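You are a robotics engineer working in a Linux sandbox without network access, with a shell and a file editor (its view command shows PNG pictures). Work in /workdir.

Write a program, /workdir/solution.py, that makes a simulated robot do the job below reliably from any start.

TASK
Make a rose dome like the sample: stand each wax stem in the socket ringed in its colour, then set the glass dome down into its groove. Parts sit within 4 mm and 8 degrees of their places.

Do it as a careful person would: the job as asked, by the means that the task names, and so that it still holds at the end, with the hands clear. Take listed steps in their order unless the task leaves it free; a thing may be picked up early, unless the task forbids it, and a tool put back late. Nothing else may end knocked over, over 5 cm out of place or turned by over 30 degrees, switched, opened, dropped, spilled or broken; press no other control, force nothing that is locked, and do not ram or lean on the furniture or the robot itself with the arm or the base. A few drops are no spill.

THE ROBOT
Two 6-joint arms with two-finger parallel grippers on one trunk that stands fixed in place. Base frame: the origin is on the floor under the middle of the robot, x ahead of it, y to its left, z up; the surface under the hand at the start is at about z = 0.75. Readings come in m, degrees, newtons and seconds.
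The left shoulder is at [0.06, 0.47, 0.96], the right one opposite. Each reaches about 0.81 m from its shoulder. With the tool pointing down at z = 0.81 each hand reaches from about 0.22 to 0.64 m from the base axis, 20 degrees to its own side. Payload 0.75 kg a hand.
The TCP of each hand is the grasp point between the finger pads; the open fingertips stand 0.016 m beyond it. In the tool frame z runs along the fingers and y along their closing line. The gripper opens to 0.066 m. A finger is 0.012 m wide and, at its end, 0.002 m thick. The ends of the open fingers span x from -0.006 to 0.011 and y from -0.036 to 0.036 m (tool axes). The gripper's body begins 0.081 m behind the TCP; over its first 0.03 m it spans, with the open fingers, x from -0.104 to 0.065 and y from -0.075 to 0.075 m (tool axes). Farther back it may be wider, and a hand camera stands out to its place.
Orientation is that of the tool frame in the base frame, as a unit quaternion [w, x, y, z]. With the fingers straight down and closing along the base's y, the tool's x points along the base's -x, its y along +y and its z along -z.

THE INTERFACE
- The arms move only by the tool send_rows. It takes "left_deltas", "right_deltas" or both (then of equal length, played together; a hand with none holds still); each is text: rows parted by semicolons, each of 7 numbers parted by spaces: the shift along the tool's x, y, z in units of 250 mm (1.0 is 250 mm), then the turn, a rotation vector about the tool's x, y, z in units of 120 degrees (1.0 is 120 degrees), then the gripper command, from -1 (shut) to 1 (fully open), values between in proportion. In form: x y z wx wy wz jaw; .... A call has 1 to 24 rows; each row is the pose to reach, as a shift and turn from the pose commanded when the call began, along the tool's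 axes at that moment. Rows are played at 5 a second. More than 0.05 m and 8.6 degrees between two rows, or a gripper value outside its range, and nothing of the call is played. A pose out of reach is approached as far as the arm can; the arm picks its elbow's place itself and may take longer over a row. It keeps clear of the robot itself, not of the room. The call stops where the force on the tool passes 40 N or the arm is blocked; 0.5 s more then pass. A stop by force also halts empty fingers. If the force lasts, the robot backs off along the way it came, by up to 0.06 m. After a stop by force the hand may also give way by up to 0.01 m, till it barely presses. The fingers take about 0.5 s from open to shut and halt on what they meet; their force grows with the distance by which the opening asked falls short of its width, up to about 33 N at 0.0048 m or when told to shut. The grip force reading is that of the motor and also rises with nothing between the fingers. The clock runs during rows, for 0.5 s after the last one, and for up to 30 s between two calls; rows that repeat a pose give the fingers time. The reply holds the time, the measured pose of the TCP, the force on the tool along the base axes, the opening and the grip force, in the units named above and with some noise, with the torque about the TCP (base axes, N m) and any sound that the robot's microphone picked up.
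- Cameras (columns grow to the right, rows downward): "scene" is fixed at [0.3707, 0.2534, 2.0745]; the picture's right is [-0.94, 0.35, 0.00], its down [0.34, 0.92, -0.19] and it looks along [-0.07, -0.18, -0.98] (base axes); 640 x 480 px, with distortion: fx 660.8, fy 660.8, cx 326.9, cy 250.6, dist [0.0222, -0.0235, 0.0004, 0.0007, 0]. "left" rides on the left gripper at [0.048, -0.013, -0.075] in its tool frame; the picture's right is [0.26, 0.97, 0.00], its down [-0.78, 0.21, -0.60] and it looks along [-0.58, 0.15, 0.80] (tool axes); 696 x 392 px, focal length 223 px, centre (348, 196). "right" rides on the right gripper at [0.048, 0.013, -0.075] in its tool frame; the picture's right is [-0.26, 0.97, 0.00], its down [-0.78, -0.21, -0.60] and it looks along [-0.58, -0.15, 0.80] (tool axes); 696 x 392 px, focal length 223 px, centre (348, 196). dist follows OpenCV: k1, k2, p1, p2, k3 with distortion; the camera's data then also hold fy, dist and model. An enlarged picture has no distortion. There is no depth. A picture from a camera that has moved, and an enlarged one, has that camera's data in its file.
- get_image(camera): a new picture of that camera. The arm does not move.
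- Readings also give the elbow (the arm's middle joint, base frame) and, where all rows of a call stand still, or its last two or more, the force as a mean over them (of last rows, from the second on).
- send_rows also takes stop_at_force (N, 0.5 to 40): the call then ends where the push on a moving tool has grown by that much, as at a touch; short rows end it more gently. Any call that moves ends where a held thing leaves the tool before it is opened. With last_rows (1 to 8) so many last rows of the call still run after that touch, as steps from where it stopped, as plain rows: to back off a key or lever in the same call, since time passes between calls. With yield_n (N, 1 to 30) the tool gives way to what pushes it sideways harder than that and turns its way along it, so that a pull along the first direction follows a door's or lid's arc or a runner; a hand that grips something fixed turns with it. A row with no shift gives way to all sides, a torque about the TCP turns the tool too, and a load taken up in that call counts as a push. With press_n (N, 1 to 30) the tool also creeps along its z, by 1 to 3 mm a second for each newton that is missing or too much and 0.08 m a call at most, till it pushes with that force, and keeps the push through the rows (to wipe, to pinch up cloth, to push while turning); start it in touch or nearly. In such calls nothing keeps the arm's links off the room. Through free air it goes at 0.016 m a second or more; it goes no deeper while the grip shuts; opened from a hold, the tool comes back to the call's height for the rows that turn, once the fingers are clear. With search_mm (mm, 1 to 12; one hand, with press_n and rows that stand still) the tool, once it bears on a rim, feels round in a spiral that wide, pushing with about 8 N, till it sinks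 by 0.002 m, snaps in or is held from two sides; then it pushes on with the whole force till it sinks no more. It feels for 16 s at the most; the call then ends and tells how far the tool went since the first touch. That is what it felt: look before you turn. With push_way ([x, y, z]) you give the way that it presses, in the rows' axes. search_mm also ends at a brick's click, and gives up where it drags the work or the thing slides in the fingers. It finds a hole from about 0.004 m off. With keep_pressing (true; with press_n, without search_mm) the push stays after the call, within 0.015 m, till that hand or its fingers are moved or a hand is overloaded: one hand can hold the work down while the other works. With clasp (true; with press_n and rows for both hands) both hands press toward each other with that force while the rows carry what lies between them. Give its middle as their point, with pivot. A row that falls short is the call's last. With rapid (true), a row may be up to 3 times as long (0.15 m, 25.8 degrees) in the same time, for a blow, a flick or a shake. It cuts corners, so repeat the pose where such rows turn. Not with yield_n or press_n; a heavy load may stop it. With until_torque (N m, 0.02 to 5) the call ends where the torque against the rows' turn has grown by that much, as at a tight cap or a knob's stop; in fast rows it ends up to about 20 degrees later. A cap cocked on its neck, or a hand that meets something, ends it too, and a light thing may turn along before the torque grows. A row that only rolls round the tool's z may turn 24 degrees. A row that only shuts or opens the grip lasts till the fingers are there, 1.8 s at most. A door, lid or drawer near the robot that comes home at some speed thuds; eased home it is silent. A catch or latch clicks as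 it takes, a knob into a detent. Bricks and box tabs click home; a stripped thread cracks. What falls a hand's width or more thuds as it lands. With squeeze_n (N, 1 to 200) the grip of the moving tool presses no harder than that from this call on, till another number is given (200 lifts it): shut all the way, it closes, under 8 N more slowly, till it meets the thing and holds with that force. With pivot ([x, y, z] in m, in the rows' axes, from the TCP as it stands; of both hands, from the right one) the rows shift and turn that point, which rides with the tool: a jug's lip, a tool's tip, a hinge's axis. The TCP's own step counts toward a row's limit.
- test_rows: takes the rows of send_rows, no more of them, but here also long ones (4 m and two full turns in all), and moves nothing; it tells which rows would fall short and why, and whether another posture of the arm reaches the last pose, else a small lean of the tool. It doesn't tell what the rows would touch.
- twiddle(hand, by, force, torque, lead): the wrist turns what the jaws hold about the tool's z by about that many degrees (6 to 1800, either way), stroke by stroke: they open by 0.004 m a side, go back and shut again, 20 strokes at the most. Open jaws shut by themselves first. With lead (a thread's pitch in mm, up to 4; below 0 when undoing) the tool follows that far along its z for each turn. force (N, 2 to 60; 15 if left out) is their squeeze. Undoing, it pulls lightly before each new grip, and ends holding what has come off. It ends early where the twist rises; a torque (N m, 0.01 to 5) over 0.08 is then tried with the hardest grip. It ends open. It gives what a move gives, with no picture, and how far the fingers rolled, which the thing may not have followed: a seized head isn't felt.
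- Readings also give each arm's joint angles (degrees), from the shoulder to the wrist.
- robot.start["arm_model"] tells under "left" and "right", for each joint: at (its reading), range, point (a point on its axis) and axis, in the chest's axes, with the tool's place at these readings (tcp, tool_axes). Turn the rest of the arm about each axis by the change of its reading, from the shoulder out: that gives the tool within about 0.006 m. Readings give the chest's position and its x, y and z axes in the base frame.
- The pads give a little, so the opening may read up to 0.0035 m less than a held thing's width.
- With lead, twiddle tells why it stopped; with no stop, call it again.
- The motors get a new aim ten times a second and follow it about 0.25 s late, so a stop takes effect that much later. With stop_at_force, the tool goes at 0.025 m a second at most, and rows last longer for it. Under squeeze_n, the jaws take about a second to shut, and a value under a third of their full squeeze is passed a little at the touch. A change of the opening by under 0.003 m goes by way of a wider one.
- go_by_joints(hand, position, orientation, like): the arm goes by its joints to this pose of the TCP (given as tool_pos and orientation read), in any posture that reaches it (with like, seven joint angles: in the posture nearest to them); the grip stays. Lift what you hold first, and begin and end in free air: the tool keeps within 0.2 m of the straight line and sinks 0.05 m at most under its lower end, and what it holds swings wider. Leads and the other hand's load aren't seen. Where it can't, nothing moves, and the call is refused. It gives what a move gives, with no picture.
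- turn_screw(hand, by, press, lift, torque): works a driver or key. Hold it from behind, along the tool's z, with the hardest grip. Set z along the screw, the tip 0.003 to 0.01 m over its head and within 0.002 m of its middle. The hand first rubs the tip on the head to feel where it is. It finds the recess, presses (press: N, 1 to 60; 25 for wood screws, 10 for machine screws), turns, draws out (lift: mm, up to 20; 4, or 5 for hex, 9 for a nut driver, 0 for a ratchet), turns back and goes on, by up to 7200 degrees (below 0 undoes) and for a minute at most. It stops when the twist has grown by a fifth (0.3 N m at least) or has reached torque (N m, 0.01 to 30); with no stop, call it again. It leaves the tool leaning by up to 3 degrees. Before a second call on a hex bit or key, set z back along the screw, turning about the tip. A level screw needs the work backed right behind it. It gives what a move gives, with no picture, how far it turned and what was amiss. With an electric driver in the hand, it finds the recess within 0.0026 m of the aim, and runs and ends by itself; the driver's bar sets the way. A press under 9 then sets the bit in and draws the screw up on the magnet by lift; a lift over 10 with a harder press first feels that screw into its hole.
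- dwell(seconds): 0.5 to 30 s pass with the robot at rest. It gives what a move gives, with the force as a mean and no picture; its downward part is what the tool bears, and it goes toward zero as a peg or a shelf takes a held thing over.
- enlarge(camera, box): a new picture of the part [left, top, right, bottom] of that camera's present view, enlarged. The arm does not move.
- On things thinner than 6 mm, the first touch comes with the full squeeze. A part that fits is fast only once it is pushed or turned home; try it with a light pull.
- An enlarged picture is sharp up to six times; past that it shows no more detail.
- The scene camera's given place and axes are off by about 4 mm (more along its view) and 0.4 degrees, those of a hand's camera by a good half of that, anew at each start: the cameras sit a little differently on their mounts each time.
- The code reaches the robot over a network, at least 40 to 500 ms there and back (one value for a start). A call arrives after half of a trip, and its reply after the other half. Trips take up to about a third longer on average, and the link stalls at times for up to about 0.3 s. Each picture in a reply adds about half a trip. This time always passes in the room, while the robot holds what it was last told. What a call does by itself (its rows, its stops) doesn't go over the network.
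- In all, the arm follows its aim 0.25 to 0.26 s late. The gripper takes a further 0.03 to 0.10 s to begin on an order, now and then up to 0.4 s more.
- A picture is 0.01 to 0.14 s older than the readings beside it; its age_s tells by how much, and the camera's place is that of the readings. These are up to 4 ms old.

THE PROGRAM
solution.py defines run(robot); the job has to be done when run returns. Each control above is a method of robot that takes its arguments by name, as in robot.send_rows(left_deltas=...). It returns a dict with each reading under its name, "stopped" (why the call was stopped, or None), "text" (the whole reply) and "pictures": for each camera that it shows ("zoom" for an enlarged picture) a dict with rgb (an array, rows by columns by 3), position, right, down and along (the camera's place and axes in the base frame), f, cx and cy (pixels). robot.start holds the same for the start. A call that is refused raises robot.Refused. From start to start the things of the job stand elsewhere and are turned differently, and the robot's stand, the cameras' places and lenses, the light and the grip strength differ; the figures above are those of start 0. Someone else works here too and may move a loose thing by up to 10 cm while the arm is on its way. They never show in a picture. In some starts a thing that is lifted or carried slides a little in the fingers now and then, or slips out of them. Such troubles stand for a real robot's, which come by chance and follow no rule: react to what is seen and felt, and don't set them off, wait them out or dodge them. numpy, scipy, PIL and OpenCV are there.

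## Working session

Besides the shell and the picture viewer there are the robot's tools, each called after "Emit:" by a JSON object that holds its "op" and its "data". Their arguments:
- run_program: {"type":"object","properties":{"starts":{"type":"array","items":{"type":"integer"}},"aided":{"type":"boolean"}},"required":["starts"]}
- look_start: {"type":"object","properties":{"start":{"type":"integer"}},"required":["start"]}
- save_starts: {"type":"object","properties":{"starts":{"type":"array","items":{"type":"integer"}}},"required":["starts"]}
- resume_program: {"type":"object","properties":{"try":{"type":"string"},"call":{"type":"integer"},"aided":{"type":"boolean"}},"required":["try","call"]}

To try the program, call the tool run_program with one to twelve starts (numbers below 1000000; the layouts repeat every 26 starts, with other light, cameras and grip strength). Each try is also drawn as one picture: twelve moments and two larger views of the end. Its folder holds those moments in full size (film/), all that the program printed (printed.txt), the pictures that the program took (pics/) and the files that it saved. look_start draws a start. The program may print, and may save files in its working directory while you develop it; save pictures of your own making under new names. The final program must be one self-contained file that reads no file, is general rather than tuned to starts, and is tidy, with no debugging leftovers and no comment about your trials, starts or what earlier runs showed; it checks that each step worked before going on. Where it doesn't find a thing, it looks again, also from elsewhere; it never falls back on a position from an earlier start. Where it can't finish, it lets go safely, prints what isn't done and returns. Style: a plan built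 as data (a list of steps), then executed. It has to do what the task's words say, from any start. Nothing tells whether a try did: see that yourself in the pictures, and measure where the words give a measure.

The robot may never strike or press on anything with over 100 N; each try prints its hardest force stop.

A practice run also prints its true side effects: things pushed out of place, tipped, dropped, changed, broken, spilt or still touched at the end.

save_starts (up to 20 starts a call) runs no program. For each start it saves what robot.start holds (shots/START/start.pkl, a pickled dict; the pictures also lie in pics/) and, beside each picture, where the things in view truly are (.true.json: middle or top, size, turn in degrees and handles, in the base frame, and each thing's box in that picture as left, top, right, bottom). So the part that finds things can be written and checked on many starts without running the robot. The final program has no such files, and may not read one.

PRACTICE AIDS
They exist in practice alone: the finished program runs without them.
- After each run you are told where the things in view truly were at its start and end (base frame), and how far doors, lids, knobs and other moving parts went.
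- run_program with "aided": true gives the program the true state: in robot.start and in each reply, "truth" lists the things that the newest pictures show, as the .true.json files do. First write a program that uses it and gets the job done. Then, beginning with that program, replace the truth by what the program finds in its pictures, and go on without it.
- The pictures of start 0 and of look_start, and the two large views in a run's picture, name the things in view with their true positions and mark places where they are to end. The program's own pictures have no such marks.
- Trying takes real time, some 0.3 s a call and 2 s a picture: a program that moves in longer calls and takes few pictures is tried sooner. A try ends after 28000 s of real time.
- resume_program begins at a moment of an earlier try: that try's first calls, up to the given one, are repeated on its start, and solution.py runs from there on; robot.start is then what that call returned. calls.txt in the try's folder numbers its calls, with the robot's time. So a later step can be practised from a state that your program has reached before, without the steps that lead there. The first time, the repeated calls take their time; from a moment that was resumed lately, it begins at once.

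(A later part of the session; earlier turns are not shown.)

```bash
cd /workdir && cat src/30_view.py src/40_parts.py
```

```text
# ---------------------------------------------------------------- pictures

class View:
    """A picture with its camera's pose. `field(name)` tells, from 0 to 1, how much each
    pixel looks like that material."""

    def __init__(self, rgb, camera, f, cx, cy):
        self.rgb, self.camera, self.f, self.centre = rgb, camera, f, np.array([cx, cy]) - 0.5
        self.seen = np.ones(rgb.shape[:2], np.float32)
        self.fields = {}

    @property
    def origin(self):
        return self.camera[:3, 3]

    def project(self, points, camera=None):
        camera = self.camera if camera is None else camera
        local = (points - camera[:3, 3]) @ camera[:3, :3]
        return self.centre + self.f * local[..., :2] / np.maximum(local[..., 2:], 1e-3)

    def rays(self, pixels):
        flat = (np.asarray(pixels, float) - self.centre) / self.f
        return unit(flat @ self.camera[:3, :2].T + self.camera[:3, 2])

    def on_level(self, pixels, height):
        rays = self.rays(pixels)
        return self.origin + rays * ((height - self.origin[2]) / rays[..., 2])[..., None]

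    def scale(self, point):
        """Pixels per metre at a point."""
        return self.f / max((point - self.origin) @ self.camera[:3, 2], 0.02)

    def around(self, pixel, half):
        """The square part of this view around a pixel."""
        left, top = np.maximum(np.round(pixel).astype(int) - half, 0)
        return View(self.rgb[top:top + 2 * half, left:left + 2 * half], self.camera, self.f,
                    *(self.centre + 0.5 - [left, top]))

    def field(self, name, blur=0.0):
        key = name, round(blur, 1)
        if key not in self.fields:
            self.fields[key] = (cv2.GaussianBlur(self.field(name), (0, 0), key[1]) if key[1]
                                else self.material(name).astype(np.float32))
        return self.fields[key]

    def material(self, name):
        image = cv2.GaussianBlur(self.rgb, (0, 0), 0.7)
        light = image.max(axis=2)
        red, green, blue = np.moveaxis(np.log(image + 8), 2, 0)
        rg, gb = red - green, green - blue
        return {
            "green": lambda: ramp(rg, -0.02, -0.17) * ramp(gb, 0.05, 0.2) * ramp(light, 8, 18),
            "red": lambda: ramp(rg, 0.55, 0.85) * ramp(gb, 0.9, 0.6),
            "yellow": lambda: (ramp(gb, 0.55, 0.8) * ramp(rg, 0.6, 0.45) * ramp(rg, -0.05, 0.05)
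                               * ramp(light, 50, 90)),
            "pink": lambda: (ramp(rg, 0.15, 0.3) * ramp(gb, 0.1, 0.0) * ramp(rg, 1.0, 0.8)
                             * ramp(light, 70, 120)),
            "gold": lambda: ramp(gb, 0.5, 0.9) * ramp(rg, 0.0, 0.1),
            "wood": lambda: ramp(gb, 0.15, 0.3) * ramp(rg, 0.05, 0.12) * ramp(light, 90, 120),
            "brown": lambda: ramp(rg + gb, 0.05, 0.22) * ramp(rg, 0, 0.07) * ramp(light, 160, 120),
            "pale": lambda: ramp(rg + gb, 0.18, 0.1) * ramp(light, 120, 150),
            "shade": lambda: -red,
        }[name]()

    def hide(self, pieces, margin=2):
        """Marks what lies behind these convex solids as not seen."""
        for corners in pieces:
            if np.min((corners - self.origin) @ self.camera[:3, 2]) > 0.005:
                hull = cv2.convexHull(np.round(self.project(corners)).astype(np.int32))
                cv2.fillConvexPoly(self.seen, hull, 0)
                cv2.polylines(self.seen, [hull], True, 0, 2 * margin + 1)

    def hiding(self, parts, margin=4):
        """A copy of the view in which these parts are hidden."""
        view = copy(self)
        view.seen = self.seen.copy()
        view.hide([solid for part in parts for solid in part.solids], margin)
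        return view

    def find_edges(self, name, pixels, outward, reach):
        """Along each outward normal, where the material ends, and how clearly."""
        steps = np.arange(-reach - 3, reach + 3.01, 0.5)
        track = pixels[:, None] + outward[:, None] * steps[:, None]
        kernel = -np.arange(-6, 7) * np.exp(-np.arange(-6, 7) ** 2 / 18)
        kernel = (kernel / kernel[:6].sum()).astype(np.float32)
        drop = cv2.filter2D(sample(self.field(name), track), -1, kernel[None])
        drop *= cv2.erode(sample(self.seen, track), np.ones((1, 11), np.uint8))
        drop, steps = drop[:, 5:-5], steps[5:-5]
        best = np.argmax((drop * (1 - 0.3 * (steps / reach) ** 2))[:, 1:-1], axis=1) + 1
        before, peak, after = (drop[np.arange(len(best)), best + k] for k in (-1, 0, 1))
        fine = np.clip(0.5 * (before - after) / np.minimum(before - 2 * peak + after, -1e-6), -1, 1)
        return pixels + outward * (steps[best] + 0.5 * fine)[:, None], peak


def sample(image, pixels):
    """Bilinear values of an image; zero outside it."""
    flat = pixels.reshape(-1, 2).astype(np.float32)
    grid = np.resize(flat, (len(flat) // 1024 + 1, 1024, 2))
    return cv2.remap(image, grid, None, cv2.INTER_LINEAR).ravel()[:len(flat)].reshape(pixels.shape[:-1])


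def outline(view, corners, spacing):
    """Points along the outline of a convex solid in a view, and their outward normals there."""
    pixels = view.project(corners)
    order = cv2.convexHull(pixels.astype(np.float32), returnPoints=False).ravel()
    ends = np.roll(order, -1)
    sides = pixels[ends] - pixels[order]
    run = np.concatenate([[0], np.cumsum(norm(sides, axis=1))])
    at = np.linspace(0, run[-1], int(np.clip(run[-1] / spacing, 16, 400)), endpoint=False)
    side = np.searchsorted(run, at, side="right") - 1
    share = ((at - run[side]) / (run[side + 1] - run[side]))[:, None]
    points = corners[order[side]] * (1 - share) + corners[ends[side]] * share
    normals = unit(sides[side][:, ::-1] * [1, -1])
    return points, normals * np.sign(np.sum((view.project(points) - pixels.mean(0)) * normals))


def best_shift(view, marks, reach):
    """The shift in the picture, within `reach` pixels, that best lays weighted marks on their
    materials; marks are (material, pixels, weight)."""
    reach = int(reach)
    total = np.zeros((2 * reach + 1, 2 * reach + 1), np.float32)
    for name, pixels, weight in marks:
        padded = np.pad(view.field(name, 1.5), 2 * reach + 1)
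        for u, v in np.round(pixels).astype(int) + reach + 1:
            window = padded[max(v, 0):max(v + 2 * reach + 1, 0), max(u, 0):max(u + 2 * reach + 1, 0)]
            if window.shape == total.shape:
                total += weight / len(pixels) * window
    row, column = np.unravel_index(np.argmax(total), total.shape)
    return np.array([column, row]) - reach, total[row, column]


def solve(residuals, count, rounds=6):
    """Robust least squares over unknowns that each have a unit Gaussian prior. Gives the
    unknowns, their covariance and the residuals."""
    x = np.zeros(count)
    for index in range(rounds):
        gap = residuals(x)
        if index % 2 == 0:
            slopes = np.stack([(residuals(x + 1e-4 * e) - gap) / 1e-4 for e in np.eye(count)], axis=1)
        width = max(1.5, 2 * np.median(abs(gap))) if len(gap) else 1
        weighted = slopes.T / (1 + (gap / width) ** 2)
        stiffness = weighted @ slopes + np.eye(count)
        x = x - np.linalg.solve(stiffness, weighted @ gap + x)
    return x, np.linalg.inv(stiffness), residuals(x)


class Eyes:
    """Takes pictures, balances their colours and gives them their calibrated poses."""

    def __init__(self, robot, arms):
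        self.robot, self.arms = robot, arms
        picture = robot.start["pictures"]["scene"]
        axes = np.stack([picture["right"], picture["down"], picture["along"]], axis=1)
        self.scene_pose = pose(rot(rotvec(axes)), picture["position"])
        self.scene_lens = picture["f"], picture["cx"], picture["cy"], picture["rgb"].shape[1::-1]
        self.whites = {name: [] for name in ("scene", *arms)}

    def pose_and_lens(self, name):
        if name == "scene":
            return self.scene_pose, self.scene_lens
        return self.arms[name].tip @ self.arms[name].eye, HAND_LENS

    def balance(self, name, view):
        """Scales a view's colours so that the table top is a light grey."""
        rows, columns = np.nonzero(view.seen[::4, ::4])
        ahead = view.on_level(4 * np.stack([columns, rows], axis=1), TABLE)[:, 0] > 0.33
        pixels = view.rgb[4 * rows[ahead], 4 * columns[ahead]]
        light = pixels.max(axis=1)
        pale = pixels[(pixels.min(axis=1) > 0.72 * light) & (light > 110)]
        gain = 1.0
        if len(pale) > 1000:
            gain = 200 / np.median(pale[:, 1])
            pale = pale[pale.max(axis=1) < 250]
        if len(pale) > 1000:
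            self.whites[name].append(np.median(pale / pale[:, 1:2], axis=0))
        view.rgb *= gain / np.median(self.whites[name] or [np.ones(3)], axis=0)

    def crop(self, name, box):
        """An enlarged view of a box in a camera's picture."""
        picture = self.robot.enlarge(camera=name, box=[int(round(x)) for x in box])["pictures"]["zoom"]
        view = View(picture["rgb"].astype(np.float32), self.pose_and_lens(name)[0],
                    picture["f"], picture["cx"], picture["cy"])
        for arm in self.arms.values():
            view.hide([apply(arm.tip, piece) for piece in finger_solids(arm.opening)])
        self.balance(name, view)
        return view

    def look(self, name, points, margin):
        """The closest view that holds these points with a margin around them."""
        self.arms[name].rest()
        camera, (f, cx, cy, size) = self.pose_and_lens(name)
        local = apply(inverse(camera), np.atleast_2d(points))
        depth = np.maximum(local[:, 2:], 0.02)
        pixels, pad = [cx, cy] + f * local[:, :2] / depth, f * margin / depth
        low, high = np.clip([(pixels - pad).min(0), (pixels + pad).max(0)], 0, size)
        half = np.clip(np.max((high - low) / size), 1 / 6, 1) * np.array(size) / 2
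        middle = np.clip((low + high) / 2, half, size - half)
        return self.crop(name, [*(middle - half), *(middle + half)])

    def tiles(self, name):
        """The whole picture of a camera as four enlarged views."""
        size = np.array(self.pose_and_lens(name)[1][3])
        return [self.crop(name, [*(size * corner), *(size * np.add(corner, 0.525))])
                for corner in itertools.product((0, 0.475), repeat=2)]


MAP_CORNER, MAP_SIZE, MAP_LEVEL = np.array([0.85, 0.65]), (1200, 720), TABLE + 0.008


def top_view(tiles):
    """Views taken from one place, joined into a view straight down with a millimetre to the pixel."""
    origin = tiles[0].origin
    camera = pose([[0, -1, 0], [-1, 0, 0], [0, 0, -1]], origin)
    centre = 1000 * (MAP_CORNER - origin[:2])[::-1]
    view = View(np.zeros(MAP_SIZE[::-1] + (3,), np.float32), camera,
                1000 * (origin[2] - MAP_LEVEL), *centre)
    view.seen[:] = 0
    ground = view.on_level(np.stack(np.meshgrid(*map(np.arange, MAP_SIZE)), axis=-1), MAP_LEVEL)
    layers = []
    for tile in tiles:
        source = tile.project(ground).astype(np.float32)
        layers.append((cv2.remap(tile.seen, source, None, cv2.INTER_LINEAR) > 0.999,
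                       cv2.remap(tile.rgb, source, None, cv2.INTER_LINEAR)))
    for covered, rgb in sorted(layers, key=lambda layer: -layer[0].sum()):
        shared, new = covered & (view.seen > 0), covered & (view.seen == 0)
        gain = np.median((view.rgb[shared] + 1) / (rgb[shared] + 1)) if shared.sum() > 200 else 1
        view.rgb[new], view.seen[new] = gain * rgb[new], 1
    return view



# ---------------------------------------------------------------- parts

def lathe(profile, count=32):
    """The corners of a solid of revolution, from (radius, height) pairs in millimetres."""
    return np.vstack([circle(radius / 1000, height / 1000, count) for radius, height in profile])


@dataclass
class Piece:
    """A convex solid of one material. Between the heights in `span` its outline is true to
    `rough`, and shows as a step of at least `clarity` in the material's field."""
    material: str
    corners: np.ndarray
    rough: float = 0.0002
    span: tuple = (-1.0, 1.0)
    clarity: float = 0.35


def axis_frame(origin, axis):
    return pose(swing(UP, axis), origin)


# The plinth's frame lies in the middle of its top face, with x toward the red socket.
PLINTH_HEIGHT, PLINTH_RADIUS, GROOVE_DEPTH, SOCKET_DEPTH = 0.028, 0.058, 0.018, 0.020
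SOCKETS = {name: (colour, radius * heading(rad(angle))) for name, colour, radius, angle in [
    ("red rose", "red", 0.020, 0), ("yellow rose", "yellow", 0.020, 120),
    ("pink rose", "pink", 0.020, 240), ("left sprig", "green", 0.027, 60),
    ("front sprig", "green", 0.027, 180), ("right sprig", "green", 0.027, 300)]}
RINGS = [Piece(colour, place + circle(0.0072, 0, 32)) for colour, place in SOCKETS.values()]
PLINTH_BODY = Piece("brown", lathe([(57.1, -25.65), (58, -10.85), (56.2, -8.95), (39, 0)], 72),
                    0.0003, span=(-1, -0.008))

# The dome's frame lies in the middle of its rim.
DOME_RADIUS, KNOB_HEIGHT, KNOB_RADIUS = 0.047, 0.152, 0.0123
GLASS = Piece("shade", lathe([(47, 0), (47, 95), (45, 107), (39, 118), (29, 127), (14, 133)], 64),
              0.0007, clarity=0.04)
KNOB = Piece("gold", lathe([(9, 140), (12.3, 145), (12.3, 159), (8, 165), (2, 167)]), 0.001)

BLOCK_SIZE = np.array([0.17, 0.11, 0.025])
BLOCK = Piece("wood", BLOCK_SIZE * list(itertools.product((-0.5, 0.5), (-0.5, 0.5), (0, 1))), 0.001)

STALK_RADIUS = 0.002
STEM_LENGTH = {"green": 0.062, "yellow": 0.070, "pink": 0.092, "red": 0.114}
ROSE_HEAD = np.array([(4, -24.5), (7.5, -23), (10.5, -19), (13, -13), (15, -6), (9, 0)])
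SPRIG_LEAVES = np.array([(3, 27), (7, 34), (10, 42), (10, 48), (4.5, 55), (1, 62)])
SPRIG_BUD = [(2.4, 44), (4.3, 50), (4.3, 55.5), (0.9, 62)]


def head_profile(colour):
    return SPRIG_LEAVES if colour == "green" else ROSE_HEAD + [0, 1000 * STEM_LENGTH[colour]]


def head_middle(colour):
    return STEM_LENGTH[colour] - (0.019 if colour == "green" else 0.011)


def bare_length(colour):
    return 0.026 if colour == "green" else STEM_LENGTH[colour] - 0.031


def lying_slope(colour):
    """How steeply a stem rises from foot to head when it lies on a level surface."""
    radius, height = head_profile(colour).T / 1000
    return np.arctan(np.max((radius - STALK_RADIUS) / height))


@dataclass(eq=False)
class Part:
    """Something to be handled. Its frame lies at its foot, with z toward its top; its `gauge` is
    what the fingers' opening reads when they hold it."""
    frame: np.ndarray

    @property
    def foot(self):
        return self.frame[:3, 3]

    @property
    def axis(self):
        return self.frame[:3, 2]

    @property
    def ends(self):
        return self.foot + np.outer([0, self.length], self.axis)

    @property
    def middle(self):
        return self.ends.mean(axis=0)


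class Dome(Part):
    name, length, mass, gauge, pieces = "dome", 0.167, 0.15, 0.023, [GLASS, KNOB]

    @property
    def solids(self):
        return [apply(self.frame, piece.corners) for piece in self.pieces]

    @property
    def balls(self):
        shell = lathe([(37, height) for height in range(10, 116, 15)] + [(22, 124), (3, 157)], 14)
        return balls(apply(self.frame, shell), 0.012)

    def measure(self, views, shift, turn):
        """The fit of this part in some views, within about `shift` and `turn` of where it is."""
        knob = self.foot + KNOB_HEIGHT * self.axis
        moves = (grid(*[np.linspace(-2, 2, 25)] * 3) * shift) @ self.frame[:3, :3].T
        scores = sum(sample(view.field("gold", round(0.006 * view.scale(knob))), view.project(knob + moves))
                     for view in views)
        rough = shifted(self.frame, moves[np.argmax(scores - 4 * norm(moves, axis=1))])
        return fit_outline(views, self.pieces, rough, np.minimum(shift, 0.003), turn * LEVEL,
                           (0.008, 0.005, 0.003, 0.0015), pivot=KNOB_HEIGHT)


@dataclass(eq=False)
class Stem(Part):
    colour: str
    mass, gauge = 0.0, 0.003

    @property
    def name(self):
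        return self.colour + " stem"

    @property
    def length(self):
        return STEM_LENGTH[self.colour]

    @property
    def pieces(self):
        """The stalk and the head."""
        bare = bare_length(self.colour)
        stalk = Piece("green", lathe([(1.2, 0), (1.85, 1.5), (1.85, 1000 * bare + 10)], 16),
                      span=(-1, bare - 0.001))
        if self.colour == "green":
            return [stalk, Piece("green", lathe(SPRIG_BUD), 0.0003, span=(0.051, 1))]
        return [stalk, Piece(self.colour, lathe(head_profile(self.colour)), 0.0012, span=(bare + 0.01, 1))]

    @property
    def solids(self):
        return [apply(self.frame, corners)
                for corners in (self.pieces[0].corners, lathe(head_profile(self.colour) * [1.15, 1]))]

    @property
    def balls(self):
        radius, height = np.vstack([(2, 0), (2, 1000 * bare_length(self.colour)),
                                    head_profile(self.colour)]).T / 1000
        along = np.arange(0.002, self.length - 0.005, 0.003)
        size = np.minimum(0.93 * np.interp(along, height, radius), self.length + 0.005 - along)
        return balls(self.foot + np.outer(along, self.axis), size)

    def measure(self, views, shift, turn):
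        """The fit of this part in some views, within about `shift` and `turn` of where it is."""
        return fit_outline(views, self.pieces, search_stem(views, self, shift, turn), np.minimum(shift, 0.002),
                           np.minimum(turn, 0.04) * LEVEL, (0.002, 0.001), pivot=self.length / 2)


def stem_scores(view, colour, heads, axes, blur):
    """How well a stem, at each of these head places and directions, explains a view: up to 1
    for the head, and 1 for every 30 mm of stalk that shows as a thin green line."""
    def cover(material, marks):
        pixels = view.project(feet[:, None] + marks @ plane)
        return sample(view.field(material, blur), pixels), sample(view.seen, pixels)

    feet, across = heads - head_middle(colour) * axes, np.cross(axes, unit(heads - view.origin))
    plane = np.stack([axes, unit(across)], axis=1)
    flank = [0, STALK_RADIUS + 0.002 + blur]
    blur = np.round(blur * view.scale(heads.mean(axis=0)))

    stalk = np.outer(np.arange(0.001, bare_length(colour), 0.002), [1, 0])
    line, seen = cover("green", stalk)
    line = line - (cover("green", stalk + flank)[0] + cover("green", stalk - flank)[0]) / 2
    score = np.sum((line - 0.12) * seen, axis=1) * norm(across, axis=1) * 0.002 / 0.03

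    head = head_profile(colour)[1:5, ::-1] / 1000
    inner = np.vstack([head * [1, share] for share in (-0.55, 0, 0.55)])
    outer = np.vstack([(head + [0, 0.005]) * [1, side] for side in (-1, 1)]
                      + [[STEM_LENGTH[colour] + 0.005, 0]] * 2)
    for marks, weight in (inner, 1.0), (outer, -0.6):
        share, seen = cover(colour, marks)
        score += weight * np.mean(share * seen + 0.25 * (1 - seen), axis=1)
    return score


def search_stem(views, stem, shift, turn):
    """The stem's best frame near a guess, by a random search that narrows round by round."""
    random = np.random.default_rng(0)
    heads, axes = (stem.foot + head_middle(stem.colour) * stem.axis)[None], stem.axis[None]
    for share, blur in (1, 0.003), (0.45, 0.002), (0.2, 0.002), (0.1, 0.001), (0.04, 0.001):
        parents = random.integers(len(heads), size=1500)
        noise = share * random.normal(size=(2, 1500, 3)) * random.random((2, 1500, 1)) * 1.5
        heads = np.vstack([heads, heads[parents] + (shift * noise[0]) @ stem.frame[:3, :3].T])
        turns = (turn * noise[1]) @ stem.frame[:3, :3].T
        axes = np.vstack([axes, unit(axes[parents] + np.cross(turns, axes[parents]))])
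        scores = sum(stem_scores(view, stem.colour, heads, axes, blur) for view in views)
        best = np.argsort(-scores)[:25]
        heads, axes = heads[best], axes[best]
    return pose(axes_from(axes[0], stem.frame[:3, 0]), heads[0] - head_middle(stem.colour) * axes[0])


@dataclass
class Fit:
    """A fitted frame. `support` is, for each view and piece, the share of the visible outline
    that was found; `doubt` is the uncertainty of the frame's origin."""
    frame: np.ndarray
    support: np.ndarray
    doubt: float


def match_outline(view, piece, frame, reach):
    """Rows of (point of the piece, edge found for it, normal / tolerance), and how many
    points were looked for."""
    scale = view.scale(frame[:3, 3])
    points, normals = outline(view, apply(frame, piece.corners), max(3.0, 0.0012 * scale))
    pixels, points = view.project(points), apply(inverse(frame), points)
    wanted = ((points[:, 2] > piece.span[0]) & (points[:, 2] < piece.span[1])
              & (sample(view.seen, pixels) > 0.99))
    edges, clarity = view.find_edges(piece.material, pixels, normals, max(2.5, round(reach * scale)))
    rows = np.hstack([points, edges, normals / np.hypot(0.7, piece.rough * scale)])
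    return rows[wanted & (clarity > piece.clarity)], wanted.sum()


def fit_outline(views, pieces, guess, shift, turn, reaches=(0.003, 0.002, 0.0012), slack=0.0003, pivot=0.0):
    """Moves a frame, by about `shift` and `turn` in its own axes, until the pieces' outlines lie
    on the edges in the views. It turns about the height `pivot`; each view may be off by `slack`."""
    def moved(x):
        return guess @ shifted(turned_about(pivot * UP, rot(x[3:6] * turn)), x[:3] * shift)

    def misses(x, k, rows):
        offset = x[6 + 2 * k:8 + 2 * k] * slack * views[k].scale(guess[:3, 3])
        pixels = views[k].project(apply(moved(x), rows[:, :3])) + offset
        return np.sum((pixels - rows[:, 3:5]) * rows[:, 5:], axis=1)

    x = np.zeros(6 + 2 * len(views))
    for reach in reaches:
        matches = [[match_outline(view, piece, moved(x), reach + piece.rough) for piece in pieces]
                   for view in views]
        tables = [np.vstack([rows for rows, _ in match]) for match in matches]
        x, spread, _ = solve(lambda x: np.concatenate(
            [misses(x, k, rows) for k, rows in enumerate(tables)]), len(x))
    support = [[np.sum(abs(misses(x, k, rows)) < 2) / max(count, 8) for rows, count in match]
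               for k, match in enumerate(matches)]
    return Fit(moved(x), np.array(support), norm(np.sqrt(np.diag(spread)[:3]) * shift))


def standing_stem(plinth, name):
    colour, place = SOCKETS[name]
    return Stem(plinth @ pose(position=place - SOCKET_DEPTH * UP), colour)


def align_plinth(view, guess, planted, reach):
    """The plinth's frame, moved across the view by up to `reach` so that its body, the free rings
    and the heads of the planted stems lie on their colours, and a score for that."""
    def marks(material, points, weight):
        return material, view.project(apply(guess, points)), weight

    scale = view.scale(guess[:3, 3])
    spots = [marks(colour, place + circle(0.0055, (name in planted) * (head_middle(colour) - SOCKET_DEPTH), 10),
                   1 / 6) for name, (colour, place) in SOCKETS.items()]
    shift, score = best_shift(view, spots + [marks("brown", circle(0.053, -0.009, 24), 0.5)], reach * scale)
    return shifted(guess, view.camera[:3, :2] @ shift / scale), score
```

```bash
cd /workdir && cat src/50_survey.py src/60_rig.py
```

```text
# ---------------------------------------------------------------- finding things in a top view

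def blobs(view, material, blur, least):
    """The pixels at which a blurred material peaks, strongest first."""
    field = cv2.GaussianBlur(view.field(material) * view.seen, (0, 0), blur)
    peaks = (field >= cv2.dilate(field, np.ones((15, 15), np.uint8))) & (field > least)
    rows, columns = np.nonzero(peaks)
    found = []
    for pixel in np.stack([columns, rows], axis=1)[np.argsort(-field[peaks])][:400]:
        if all(norm(pixel - other) > 2 * blur for other in found):
            found.append(pixel)
    return found


def find_plinth(top, planted):
    """The frame of the plinth whose rings are not under glass, or None."""
    brown = top.field("brown")
    offsets = np.hypot(*np.mgrid[-68:69, -68:69])
    inside, outside = (offsets > 40) & (offsets < 56), (offsets > 61) & (offsets < 68)
    top.fields["disc", 0] = cv2.filter2D(brown, -1, inside / inside.sum() - outside / outside.sum())
    options = [align_plinth(top.around(pixel, 80),
                            pose(rot_z(turn), top.on_level(pixel, TABLE + PLINTH_HEIGHT)), planted, 0.01)
               for pixel in blobs(top, "disc", 2, 0.35)[:4] for turn in rad(np.arange(0, 360, 6))]
    frame, score = max(options, key=lambda option: option[1], default=(None, 0))
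    if score < 0.55:
        return None
    return fit_outline([top], RINGS + [PLINTH_BODY], frame, 0.005 * LEVEL, 0.1 * UP, slack=0).frame


def find_table_edge(top, plinth):
    """The x of the table's near edge: the first long step down in brightness before the plinth."""
    column, row = top.project(plinth[:3, 3]).astype(int)
    shade, seen = (image[row:, max(column - 350, 0):column + 350]
                   for image in (top.field("shade"), top.seen))
    share = np.sum((shade[4:] - shade[:-4] > 0.15) * seen[4:], axis=1) / (seen[4:].sum(axis=1) + 1)
    return top.on_level([column, row + 4 + np.argmax(np.append(share, 1) > 0.55)], TABLE)[0]


def find_domes(top):
    """The domes that stand on the table, and those that stand on a plinth."""
    loose, mounted = [], []
    for pixel in blobs(top, "gold", 6, 0.4)[:8]:
        rim, base = (pose(position=top.on_level(pixel, floor + KNOB_HEIGHT) - KNOB_HEIGHT * UP)
                     for floor in (TABLE, TABLE + PLINTH_HEIGHT - GROOVE_DEPTH))
        body = fit_outline([top], [PLINTH_BODY], shifted(base, GROOVE_DEPTH * UP),
                           0.004 * LEVEL, 0, (0.007, 0.004, 0.002))
        glass = fit_outline([top], [GLASS], rim, 0.004 * LEVEL, 0, (0.005, 0.003))
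        if body.support[0, 0] > 0.35:
            mounted.append(Dome(base))
        elif glass.support[0, 0] > 0.5:
            loose.append(Dome(glass.frame))
    return loose, mounted


def find_block(top):
    """The drying block's frame, or None."""
    wood = (top.field("wood") * top.seen > 0.4).astype(np.uint8)
    wood = cv2.morphologyEx(wood, cv2.MORPH_CLOSE, np.ones((9, 9), np.uint8))
    wood = cv2.morphologyEx(wood, cv2.MORPH_OPEN, cv2.getStructuringElement(cv2.MORPH_ELLIPSE, (41, 41)))
    for shape in cv2.findContours(wood, cv2.RETR_EXTERNAL, cv2.CHAIN_APPROX_SIMPLE)[0]:
        rim = top.on_level(shape[:, 0], TABLE + BLOCK_SIZE[2] / 2)
        (x, y), sides, turn = cv2.minAreaRect((1000 * rim[:, :2]).astype(np.float32))
        if np.allclose(np.sort(sides)[::-1] / 1000, BLOCK_SIZE[:2], atol=0.03):
            guess = pose(rot_z(rad(turn + 90 * (sides[1] > sides[0]))), [x / 1000, y / 1000, TABLE])
            return fit_outline([top], [BLOCK], guess, 0.005 * LEVEL, 0.05 * UP, (0.008, 0.003)).frame
    return None


def find_stems(top, colour, count):
    """Up to `count` lying or leaning stems of a colour, the clearest first."""
    turns, rises = (grid.ravel() for grid in np.meshgrid(rad(np.arange(0, 360, 1.5)),
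                                                         [lying_slope(colour), rad(30), rad(45)]))
    axes = heading(turns) * np.cos(rises)[:, None] + UP * np.sin(rises)[:, None]
    heights = TABLE + STALK_RADIUS + head_middle(colour) * axes[:, 2]
    options = []
    for pixel in blobs(top, colour, 5, 0.45 if colour == "green" else 0.25)[:8]:
        for nudge in itertools.product((-3, 0, 3), repeat=2):
            heads = top.on_level(pixel + nudge, heights)
            scores = stem_scores(top, colour, heads, axes, 0.001) * np.where(rises > rad(20), 0.8, 1)
            best = np.argmax(scores)
            options.append((scores[best], pixel, heads[best], axes[best]))
    found = []
    for score, pixel, head, axis in sorted(options, key=lambda option: -option[0]):
        taken = [top.project(np.linspace(*stem.ends, 20)) for stem in found]
        if score > 0.35 and all(norm(line - pixel, axis=1).min() > 9 for line in taken):
            found.append(Stem(axis_frame(head - head_middle(colour) * axis, axis), colour))
    return found[:count]


# ---------------------------------------------------------------- the bench

WORK_DEPTH, CLUTTER_HEIGHT = 0.365, 0.115
DECK_FRONT, DECK_TOP = 0.185, 0.84


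def beyond(*excess):
    """Signed distance to a box or cylinder, from how far points are past each of its bounds."""
    excess = np.stack(excess)
    return norm(np.maximum(excess, 0), axis=0) + np.minimum(excess.max(axis=0), 0)


def distance_to_balls(points, spheres):
    """Distance to a cluster of spheres; only a lower bound for points far from it."""
    distance = np.full(points.shape[:-1], np.inf)
    for group in np.array_split(spheres, len(spheres) // 40 + 1):
        middle = group[:, :3].mean(axis=0)
        gaps = norm(points - middle, axis=-1) - np.max(norm(group[:, :3] - middle, axis=1) + group[:, 3])
        near = gaps < 0.1
        gaps[near] = np.min(cdist(points[near], group[:, :3]) - group[:, 3], axis=1)
        distance = np.minimum(distance, gaps)
    return distance


def gap_between(spheres, others):
    """The clearance between each set of spheres and some other spheres."""
    return np.min(distance_to_balls(spheres[..., :3], others) - spheres[..., 3], axis=-1)


class Bench:
    """Where everything on the table stands. All beyond the work strip counts as clutter."""

    def __init__(self):
        self.plinth = self.edge = self.dome = self.block = None
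        self.samples = []
        self.loose = []
        self.planted = set()

    def socket(self, name):
        return apply(self.plinth, SOCKETS[name][1][None])[0]

    def standing(self, without=()):
        return [standing_stem(self.plinth, name) for name in self.planted if name not in without]

    def free_socket(self, colour):
        return next(name for name in SOCKETS if SOCKETS[name][0] == colour and name not in self.planted)

    def remove(self, part):
        self.loose = [stem for stem in self.loose if stem is not part]
        self.dome = None if part is self.dome else self.dome

    def missing(self, colour):
        """How many stems of a colour are neither planted nor known to lie somewhere."""
        return (sum(ring == colour for ring, _ in SOCKETS.values())
                - sum(stem.colour == colour for stem in self.loose + self.standing()))

    def above_table(self, points):
        return beyond(points[..., 2] - TABLE, self.edge - 0.004 - points[..., 0])

    def distance(self, points, without=()):
        """From points to the nearest thing on the table, leaving out the parts and names given."""
        def cylinder(middle, radius, top):
            offset = points - middle
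            return beyond(np.hypot(offset[..., 0], offset[..., 1]) - radius, offset[..., 2] - top)

        ahead, height = self.edge + WORK_DEPTH - points[..., 0], points[..., 2] - TABLE
        gaps = [beyond(ahead, height - CLUTTER_HEIGHT),
                beyond(points[..., 0] - DECK_FRONT, points[..., 2] - DECK_TOP)]
        if "plinth" not in without:
            gaps += [cylinder(self.plinth[:3, 3], PLINTH_RADIUS, -0.009), cylinder(self.plinth[:3, 3], 0.04, 0)]
        for dome in [self.dome, *self.samples]:
            if dome and dome not in without:
                gaps += [cylinder(dome.foot, DOME_RADIUS + 0.003, 0.13), cylinder(dome.foot, 0.017, 0.17)]
        gaps += [cylinder(sample.foot, 0.08, 0.025) for sample in self.samples]
        if self.block is not None:
            local = abs(apply(inverse(self.block), points))
            gaps.append(beyond(*np.moveaxis(local - BLOCK_SIZE * [0.5, 0.5, 1], -1, 0)))
        gaps += [distance_to_balls(points, stem.balls)
                 for stem in self.loose + self.standing(without) if stem not in without]
        return np.min(gaps, axis=0)

    def room(self, spheres, without=(), table=True):
        """The clearance of each set of spheres."""
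        gaps = self.distance(spheres[..., :3], without)
        if table:
            gaps = np.minimum(gaps, self.above_table(spheres[..., :3]))
        return np.min(gaps - spheres[..., 3], axis=-1)

    def read_fixtures(self, top):
        """Takes the domes, the plinth, the table's edge and the block from a top view."""
        loose, mounted = find_domes(top)
        self.dome = self.dome or next(iter(loose), None)
        self.samples = self.samples or mounted
        plinth = find_plinth(top.hiding(self.samples), self.planted)
        if plinth is not None and (self.plinth is None or norm((plinth - self.plinth)[:3, 3]) > 0.004):
            self.plinth = plinth
        if self.plinth is None:
            raise Setback("the plinth is not to be seen")
        if self.edge is None:
            self.edge = find_table_edge(top, self.plinth)
        depth = top.on_level(grid([0], range(len(top.seen))), TABLE)[:, 0] - self.edge
        top.seen[(depth < -0.05) | (depth > WORK_DEPTH + 0.03)] = 0
        if self.block is None:
            self.block = find_block(top)

    def read_stems(self, top):
        """Adds the stems that a top view shows and that are still missing."""
        top = top.hiding(self.samples)
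        top.hide(self.dome.solids[1:] if self.dome else [], 4)
        top.hide([apply(self.plinth, ring.corners) for ring in RINGS], 1)
        for colour in "red", "yellow", "pink", "green":
            if self.missing(colour):
                self.loose += find_stems(top.hiding(self.loose + self.standing(), 2), colour,
                                         self.missing(colour))


# ---------------------------------------------------------------- moving and looking

PARKED = rad([-35, -25, 100, 0, 105, 0])


def awkwardness(q):
    """A cost for postures near a joint's end, a straight wrist or a straight elbow."""
    ends = np.minimum(q - JOINT_LOW, JOINT_HIGH - q)
    cost = (np.sum(ramp(ends, rad(12), 0) ** 2, axis=-1) + 3 * ramp(abs(q[..., 4]), rad(28), rad(8)) ** 2
            + 2 * ramp(q[..., 2], rad(45), rad(15)) ** 2)
    return np.nan_to_num(cost, nan=np.inf)


class Rig:
    """The two arms, the cameras and what is known of the bench."""

    def __init__(self, robot):
        self.arms = [Arm(robot, "left"), Arm(robot, "right")]
        self.eyes = Eyes(robot, {arm.name: arm for arm in self.arms})
        self.bench = Bench()
        self.random = np.random.default_rng(0)
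        self.setbacks = 0

    def scatter(self, count):
        """Random costs that make a repeated step choose differently."""
        return 0.25 * self.setbacks * self.random.random(count)

    def other(self, arm):
        return self.arms[arm is self.arms[0]]

    def apart(self, arm, spheres):
        """The clearance between each set of spheres and the other arm."""
        other = self.other(arm)
        return gap_between(spheres, np.vstack(other.body(np.array([other.tip, *other.claimed]))))

    def room(self, arm, tips):
        spheres = arm.body(tips)
        return np.minimum(self.bench.room(spheres), self.apart(arm, spheres) - 0.015)

    def room_on_way(self, arm, stops):
        path = [q for a, b in zip(stops, stops[1:])
                for q in np.linspace(a, b, int(np.max(abs(b - a) * [3, 3, 3, 1, 1, 1]) / rad(5)) + 2)]
        return self.room(arm, np.array([arm.tip_at(q) for q in path]))

    def detours(self, start, goal):
        """Ever wider ways from one posture to another, as lists of stops."""
        def raised(q, angle):
            return q - rad([0, angle, 0, 0, 0, 0])

        yield []
        for first, second in (6, 6), (0, 12), (12, 0), (12, 12), (0, 26), (26, 0), (26, 26), (42, 42):
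            yield [raised(q, angle) for q, angle in ((start, first), (goal, second)) if angle]
        for _ in range(15):
            middle = raised((start + goal) / 2, 30) + rad(20) * self.random.normal(size=6)
            yield [raised(start, 15), np.clip(middle, JOINT_LOW + 0.5, JOINT_HIGH - 0.3), raised(goal, 15)]

    def find_way(self, arm, goal, margin=0.025):
        """The stops of a way to a posture that keeps clear of everything, or None."""
        best, least = None, 0.7 * margin
        for stops in self.detours(arm.q, goal):
            room = self.room_on_way(arm, [arm.q, *stops, goal])
            lack = min(margin, room[0] - 0.002, room[-1] - 0.002) - room.min()
            if lack < least and room.min() > min(0.003, room[0] - 0.002):
                best, least = [arm.q, *stops, goal], lack
            if least <= 0:
                break
        return best

    def travel(self, arm, goals, margin=0.025):
        """Brings an arm to the first of some postures to which there is a way."""
        way = next(filter(None, (self.find_way(arm, goal, margin) for goal in np.atleast_2d(goals))), None)
        if way is None:
            raise Setback(f"there is no free way for the {arm.name} arm")
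        for a, b in zip(way, way[1:]):
            legs = int(np.max(abs(b - a) / rad([75, 50, 50, 90, 70, 180]))) + 1
            for q in np.linspace(a, b, legs + 1)[1:]:
                arm.swing_to(q)

    def park(self, arm):
        if np.max(abs(arm.q - PARKED)) > rad(5):
            self.travel(arm, PARKED, 0.04)

    def viewpoints(self, arm, target, distances, count=5000):
        """Random postures in which the hand's camera looks past the fingers at a target: joint
        angles, tip poses and the directions from the target to the camera."""
        sides = direction(self.random.uniform(0, 2 * np.pi, count),
                          np.arcsin(self.random.uniform(0.2, 1, count)))
        gaze = swing(unit([0.028, 0, 0] - arm.eye[:3, 3]), UP)
        axes = axes_from(-sides, self.random.normal(size=(count, 3))) @ gaze
        tips = pose(axes, target + sides * self.random.uniform(*distances, (count, 1)) - axes @ arm.eye[:3, 3])
        q = arm.postures(tips)
        rows, ways = np.nonzero(awkwardness(q) < 1.2)
        return q[rows, ways], tips[rows], sides[rows]

    def watch(self, arm, points, cost, distances=(0.17, 0.3), without=()):
        """Takes a hand's camera to a free view of some points, from the side that costs least."""
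        target = points.mean(axis=0)
        q, tips, sides = self.viewpoints(arm, target, distances)
        cameras = (tips @ arm.eye)[:, :3, 3]
        costs = (cost(sides) + 0.3 * awkwardness(q) + 0.08 * norm(q - arm.q, axis=1)
                 + 2 * norm(cameras - target, axis=1))
        checked = np.full(len(q), np.inf)
        for rows in np.array_split(np.argsort(costs), len(q) // 150 + 1):
            if not len(rows) or np.sum(checked < costs[rows[0]]) >= 8:
                break
            sight = balls(np.concatenate([np.linspace(point, cameras[rows], 50, axis=1)[:, 1:]
                                          for point in points], axis=1), 0)
            free = np.minimum(self.bench.room(sight, without, table=False), self.apart(arm, sight))
            room = self.room(arm, tips[rows])
            checked[rows] = np.where(room > 0.02, costs[rows] + 2 * ramp(free, 0.003, -0.003)
                                     + ramp(room, 0.05, 0), np.inf)
        best = np.argsort(checked)[[0, 1, 3, 7, 15, 30]]
        self.travel(arm, q[best[np.isfinite(checked[best])]])

    def sight_plinth(self, arm, reach, tilt=0.0):
        """A hand camera's view of the plinth, and the plinth's frame as it shows there."""
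        bench = self.bench
        view = self.eyes.look(arm.name, apply(bench.plinth, PLINTH_BODY.corners), 0.005 + reach)
        frame, _ = align_plinth(view, bench.plinth, bench.planted, reach)
        view = view.hiding([standing_stem(frame, name) for name in bench.planted]
                           + [hand.carried for hand in self.arms if isinstance(hand.held, Stem)])
        shift, turn = min(reach / 3, 0.01), np.array([tilt, tilt, 0.08])
        frame = fit_outline([view], RINGS, frame, shift, turn, (0.005, 0.003), 0).frame
        fit = fit_outline([view], RINGS + [PLINTH_BODY], frame, shift, turn, (0.005, 0.003, 0.0015, 0.001), 0)
        if fit.support.sum() < (3.5 if tilt else 1.8):
            raise Setback("the plinth is not where it was seen")
        return view, fit.frame


def clear_the_view(rig):
    """Raises both arms and swings them out to the sides."""
    for arm in rig.arms:
        arm.swing_to(np.concatenate([arm.q[:1], PARKED[1:5], arm.q[5:]]))
    for arm in rig.arms:
        arm.swing_to(PARKED)


def survey(rig):
    """Finds everything that is not yet planted in the scene camera's picture."""
    bench = rig.bench
    top = top_view(rig.eyes.tiles("scene"))
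    bench.dome, bench.block, bench.samples, bench.loose = None, None, [], []
    bench.read_fixtures(top)
    bench.read_stems(top)


def calibrate(rig, arm, count=10):
    """Shows a hand's camera the plinth from many postures and fits the arm's errors to that."""
    plinth = rig.bench.plinth
    arm.errors = np.zeros(len(ERROR_SIZE))
    q, tips, sides = rig.viewpoints(arm, plinth[:3, 3], (0.17, 0.33), 1200)
    q, tips = q[sides[:, 2] > 0.6], tips[sides[:, 2] > 0.6]
    room = np.concatenate([rig.room(arm, part) for part in np.array_split(tips, 6)])
    sightings, visited = [], []
    while len(sightings) < count and len(visited) < len(sightings) + 5:
        margin = 0.075 if len(sightings) < 2 else 0.055 if len(sightings) < 4 else 0.035
        novelty = np.min([norm((q - other) / q.std(axis=0), axis=1) for other in visited] or [0], axis=0)
        visited.append(q[np.argmax(novelty - 0.4 * norm(q - arm.q, axis=1) - 1000 * np.maximum(margin - room, 0))])
        with suppress(Setback):
            rig.travel(arm, visited[-1], margin)
            view, frame = rig.sight_plinth(arm, 0.05 if len(sightings) < 3 else 0.02, tilt=0.08)
            sightings.append((arm.q, inverse(view.camera) @ frame))
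            misses = arm.calibrate(sightings, plinth)
    if len(sightings) < count or np.sort(misses)[-2] > 0.0012:
        raise Setback(f"the {arm.name} camera's views of the plinth do not agree")
    rig.park(arm)
    survey(rig)
    if rig.bench.plinth is not plinth:
        raise Setback("the plinth has been moved")
```

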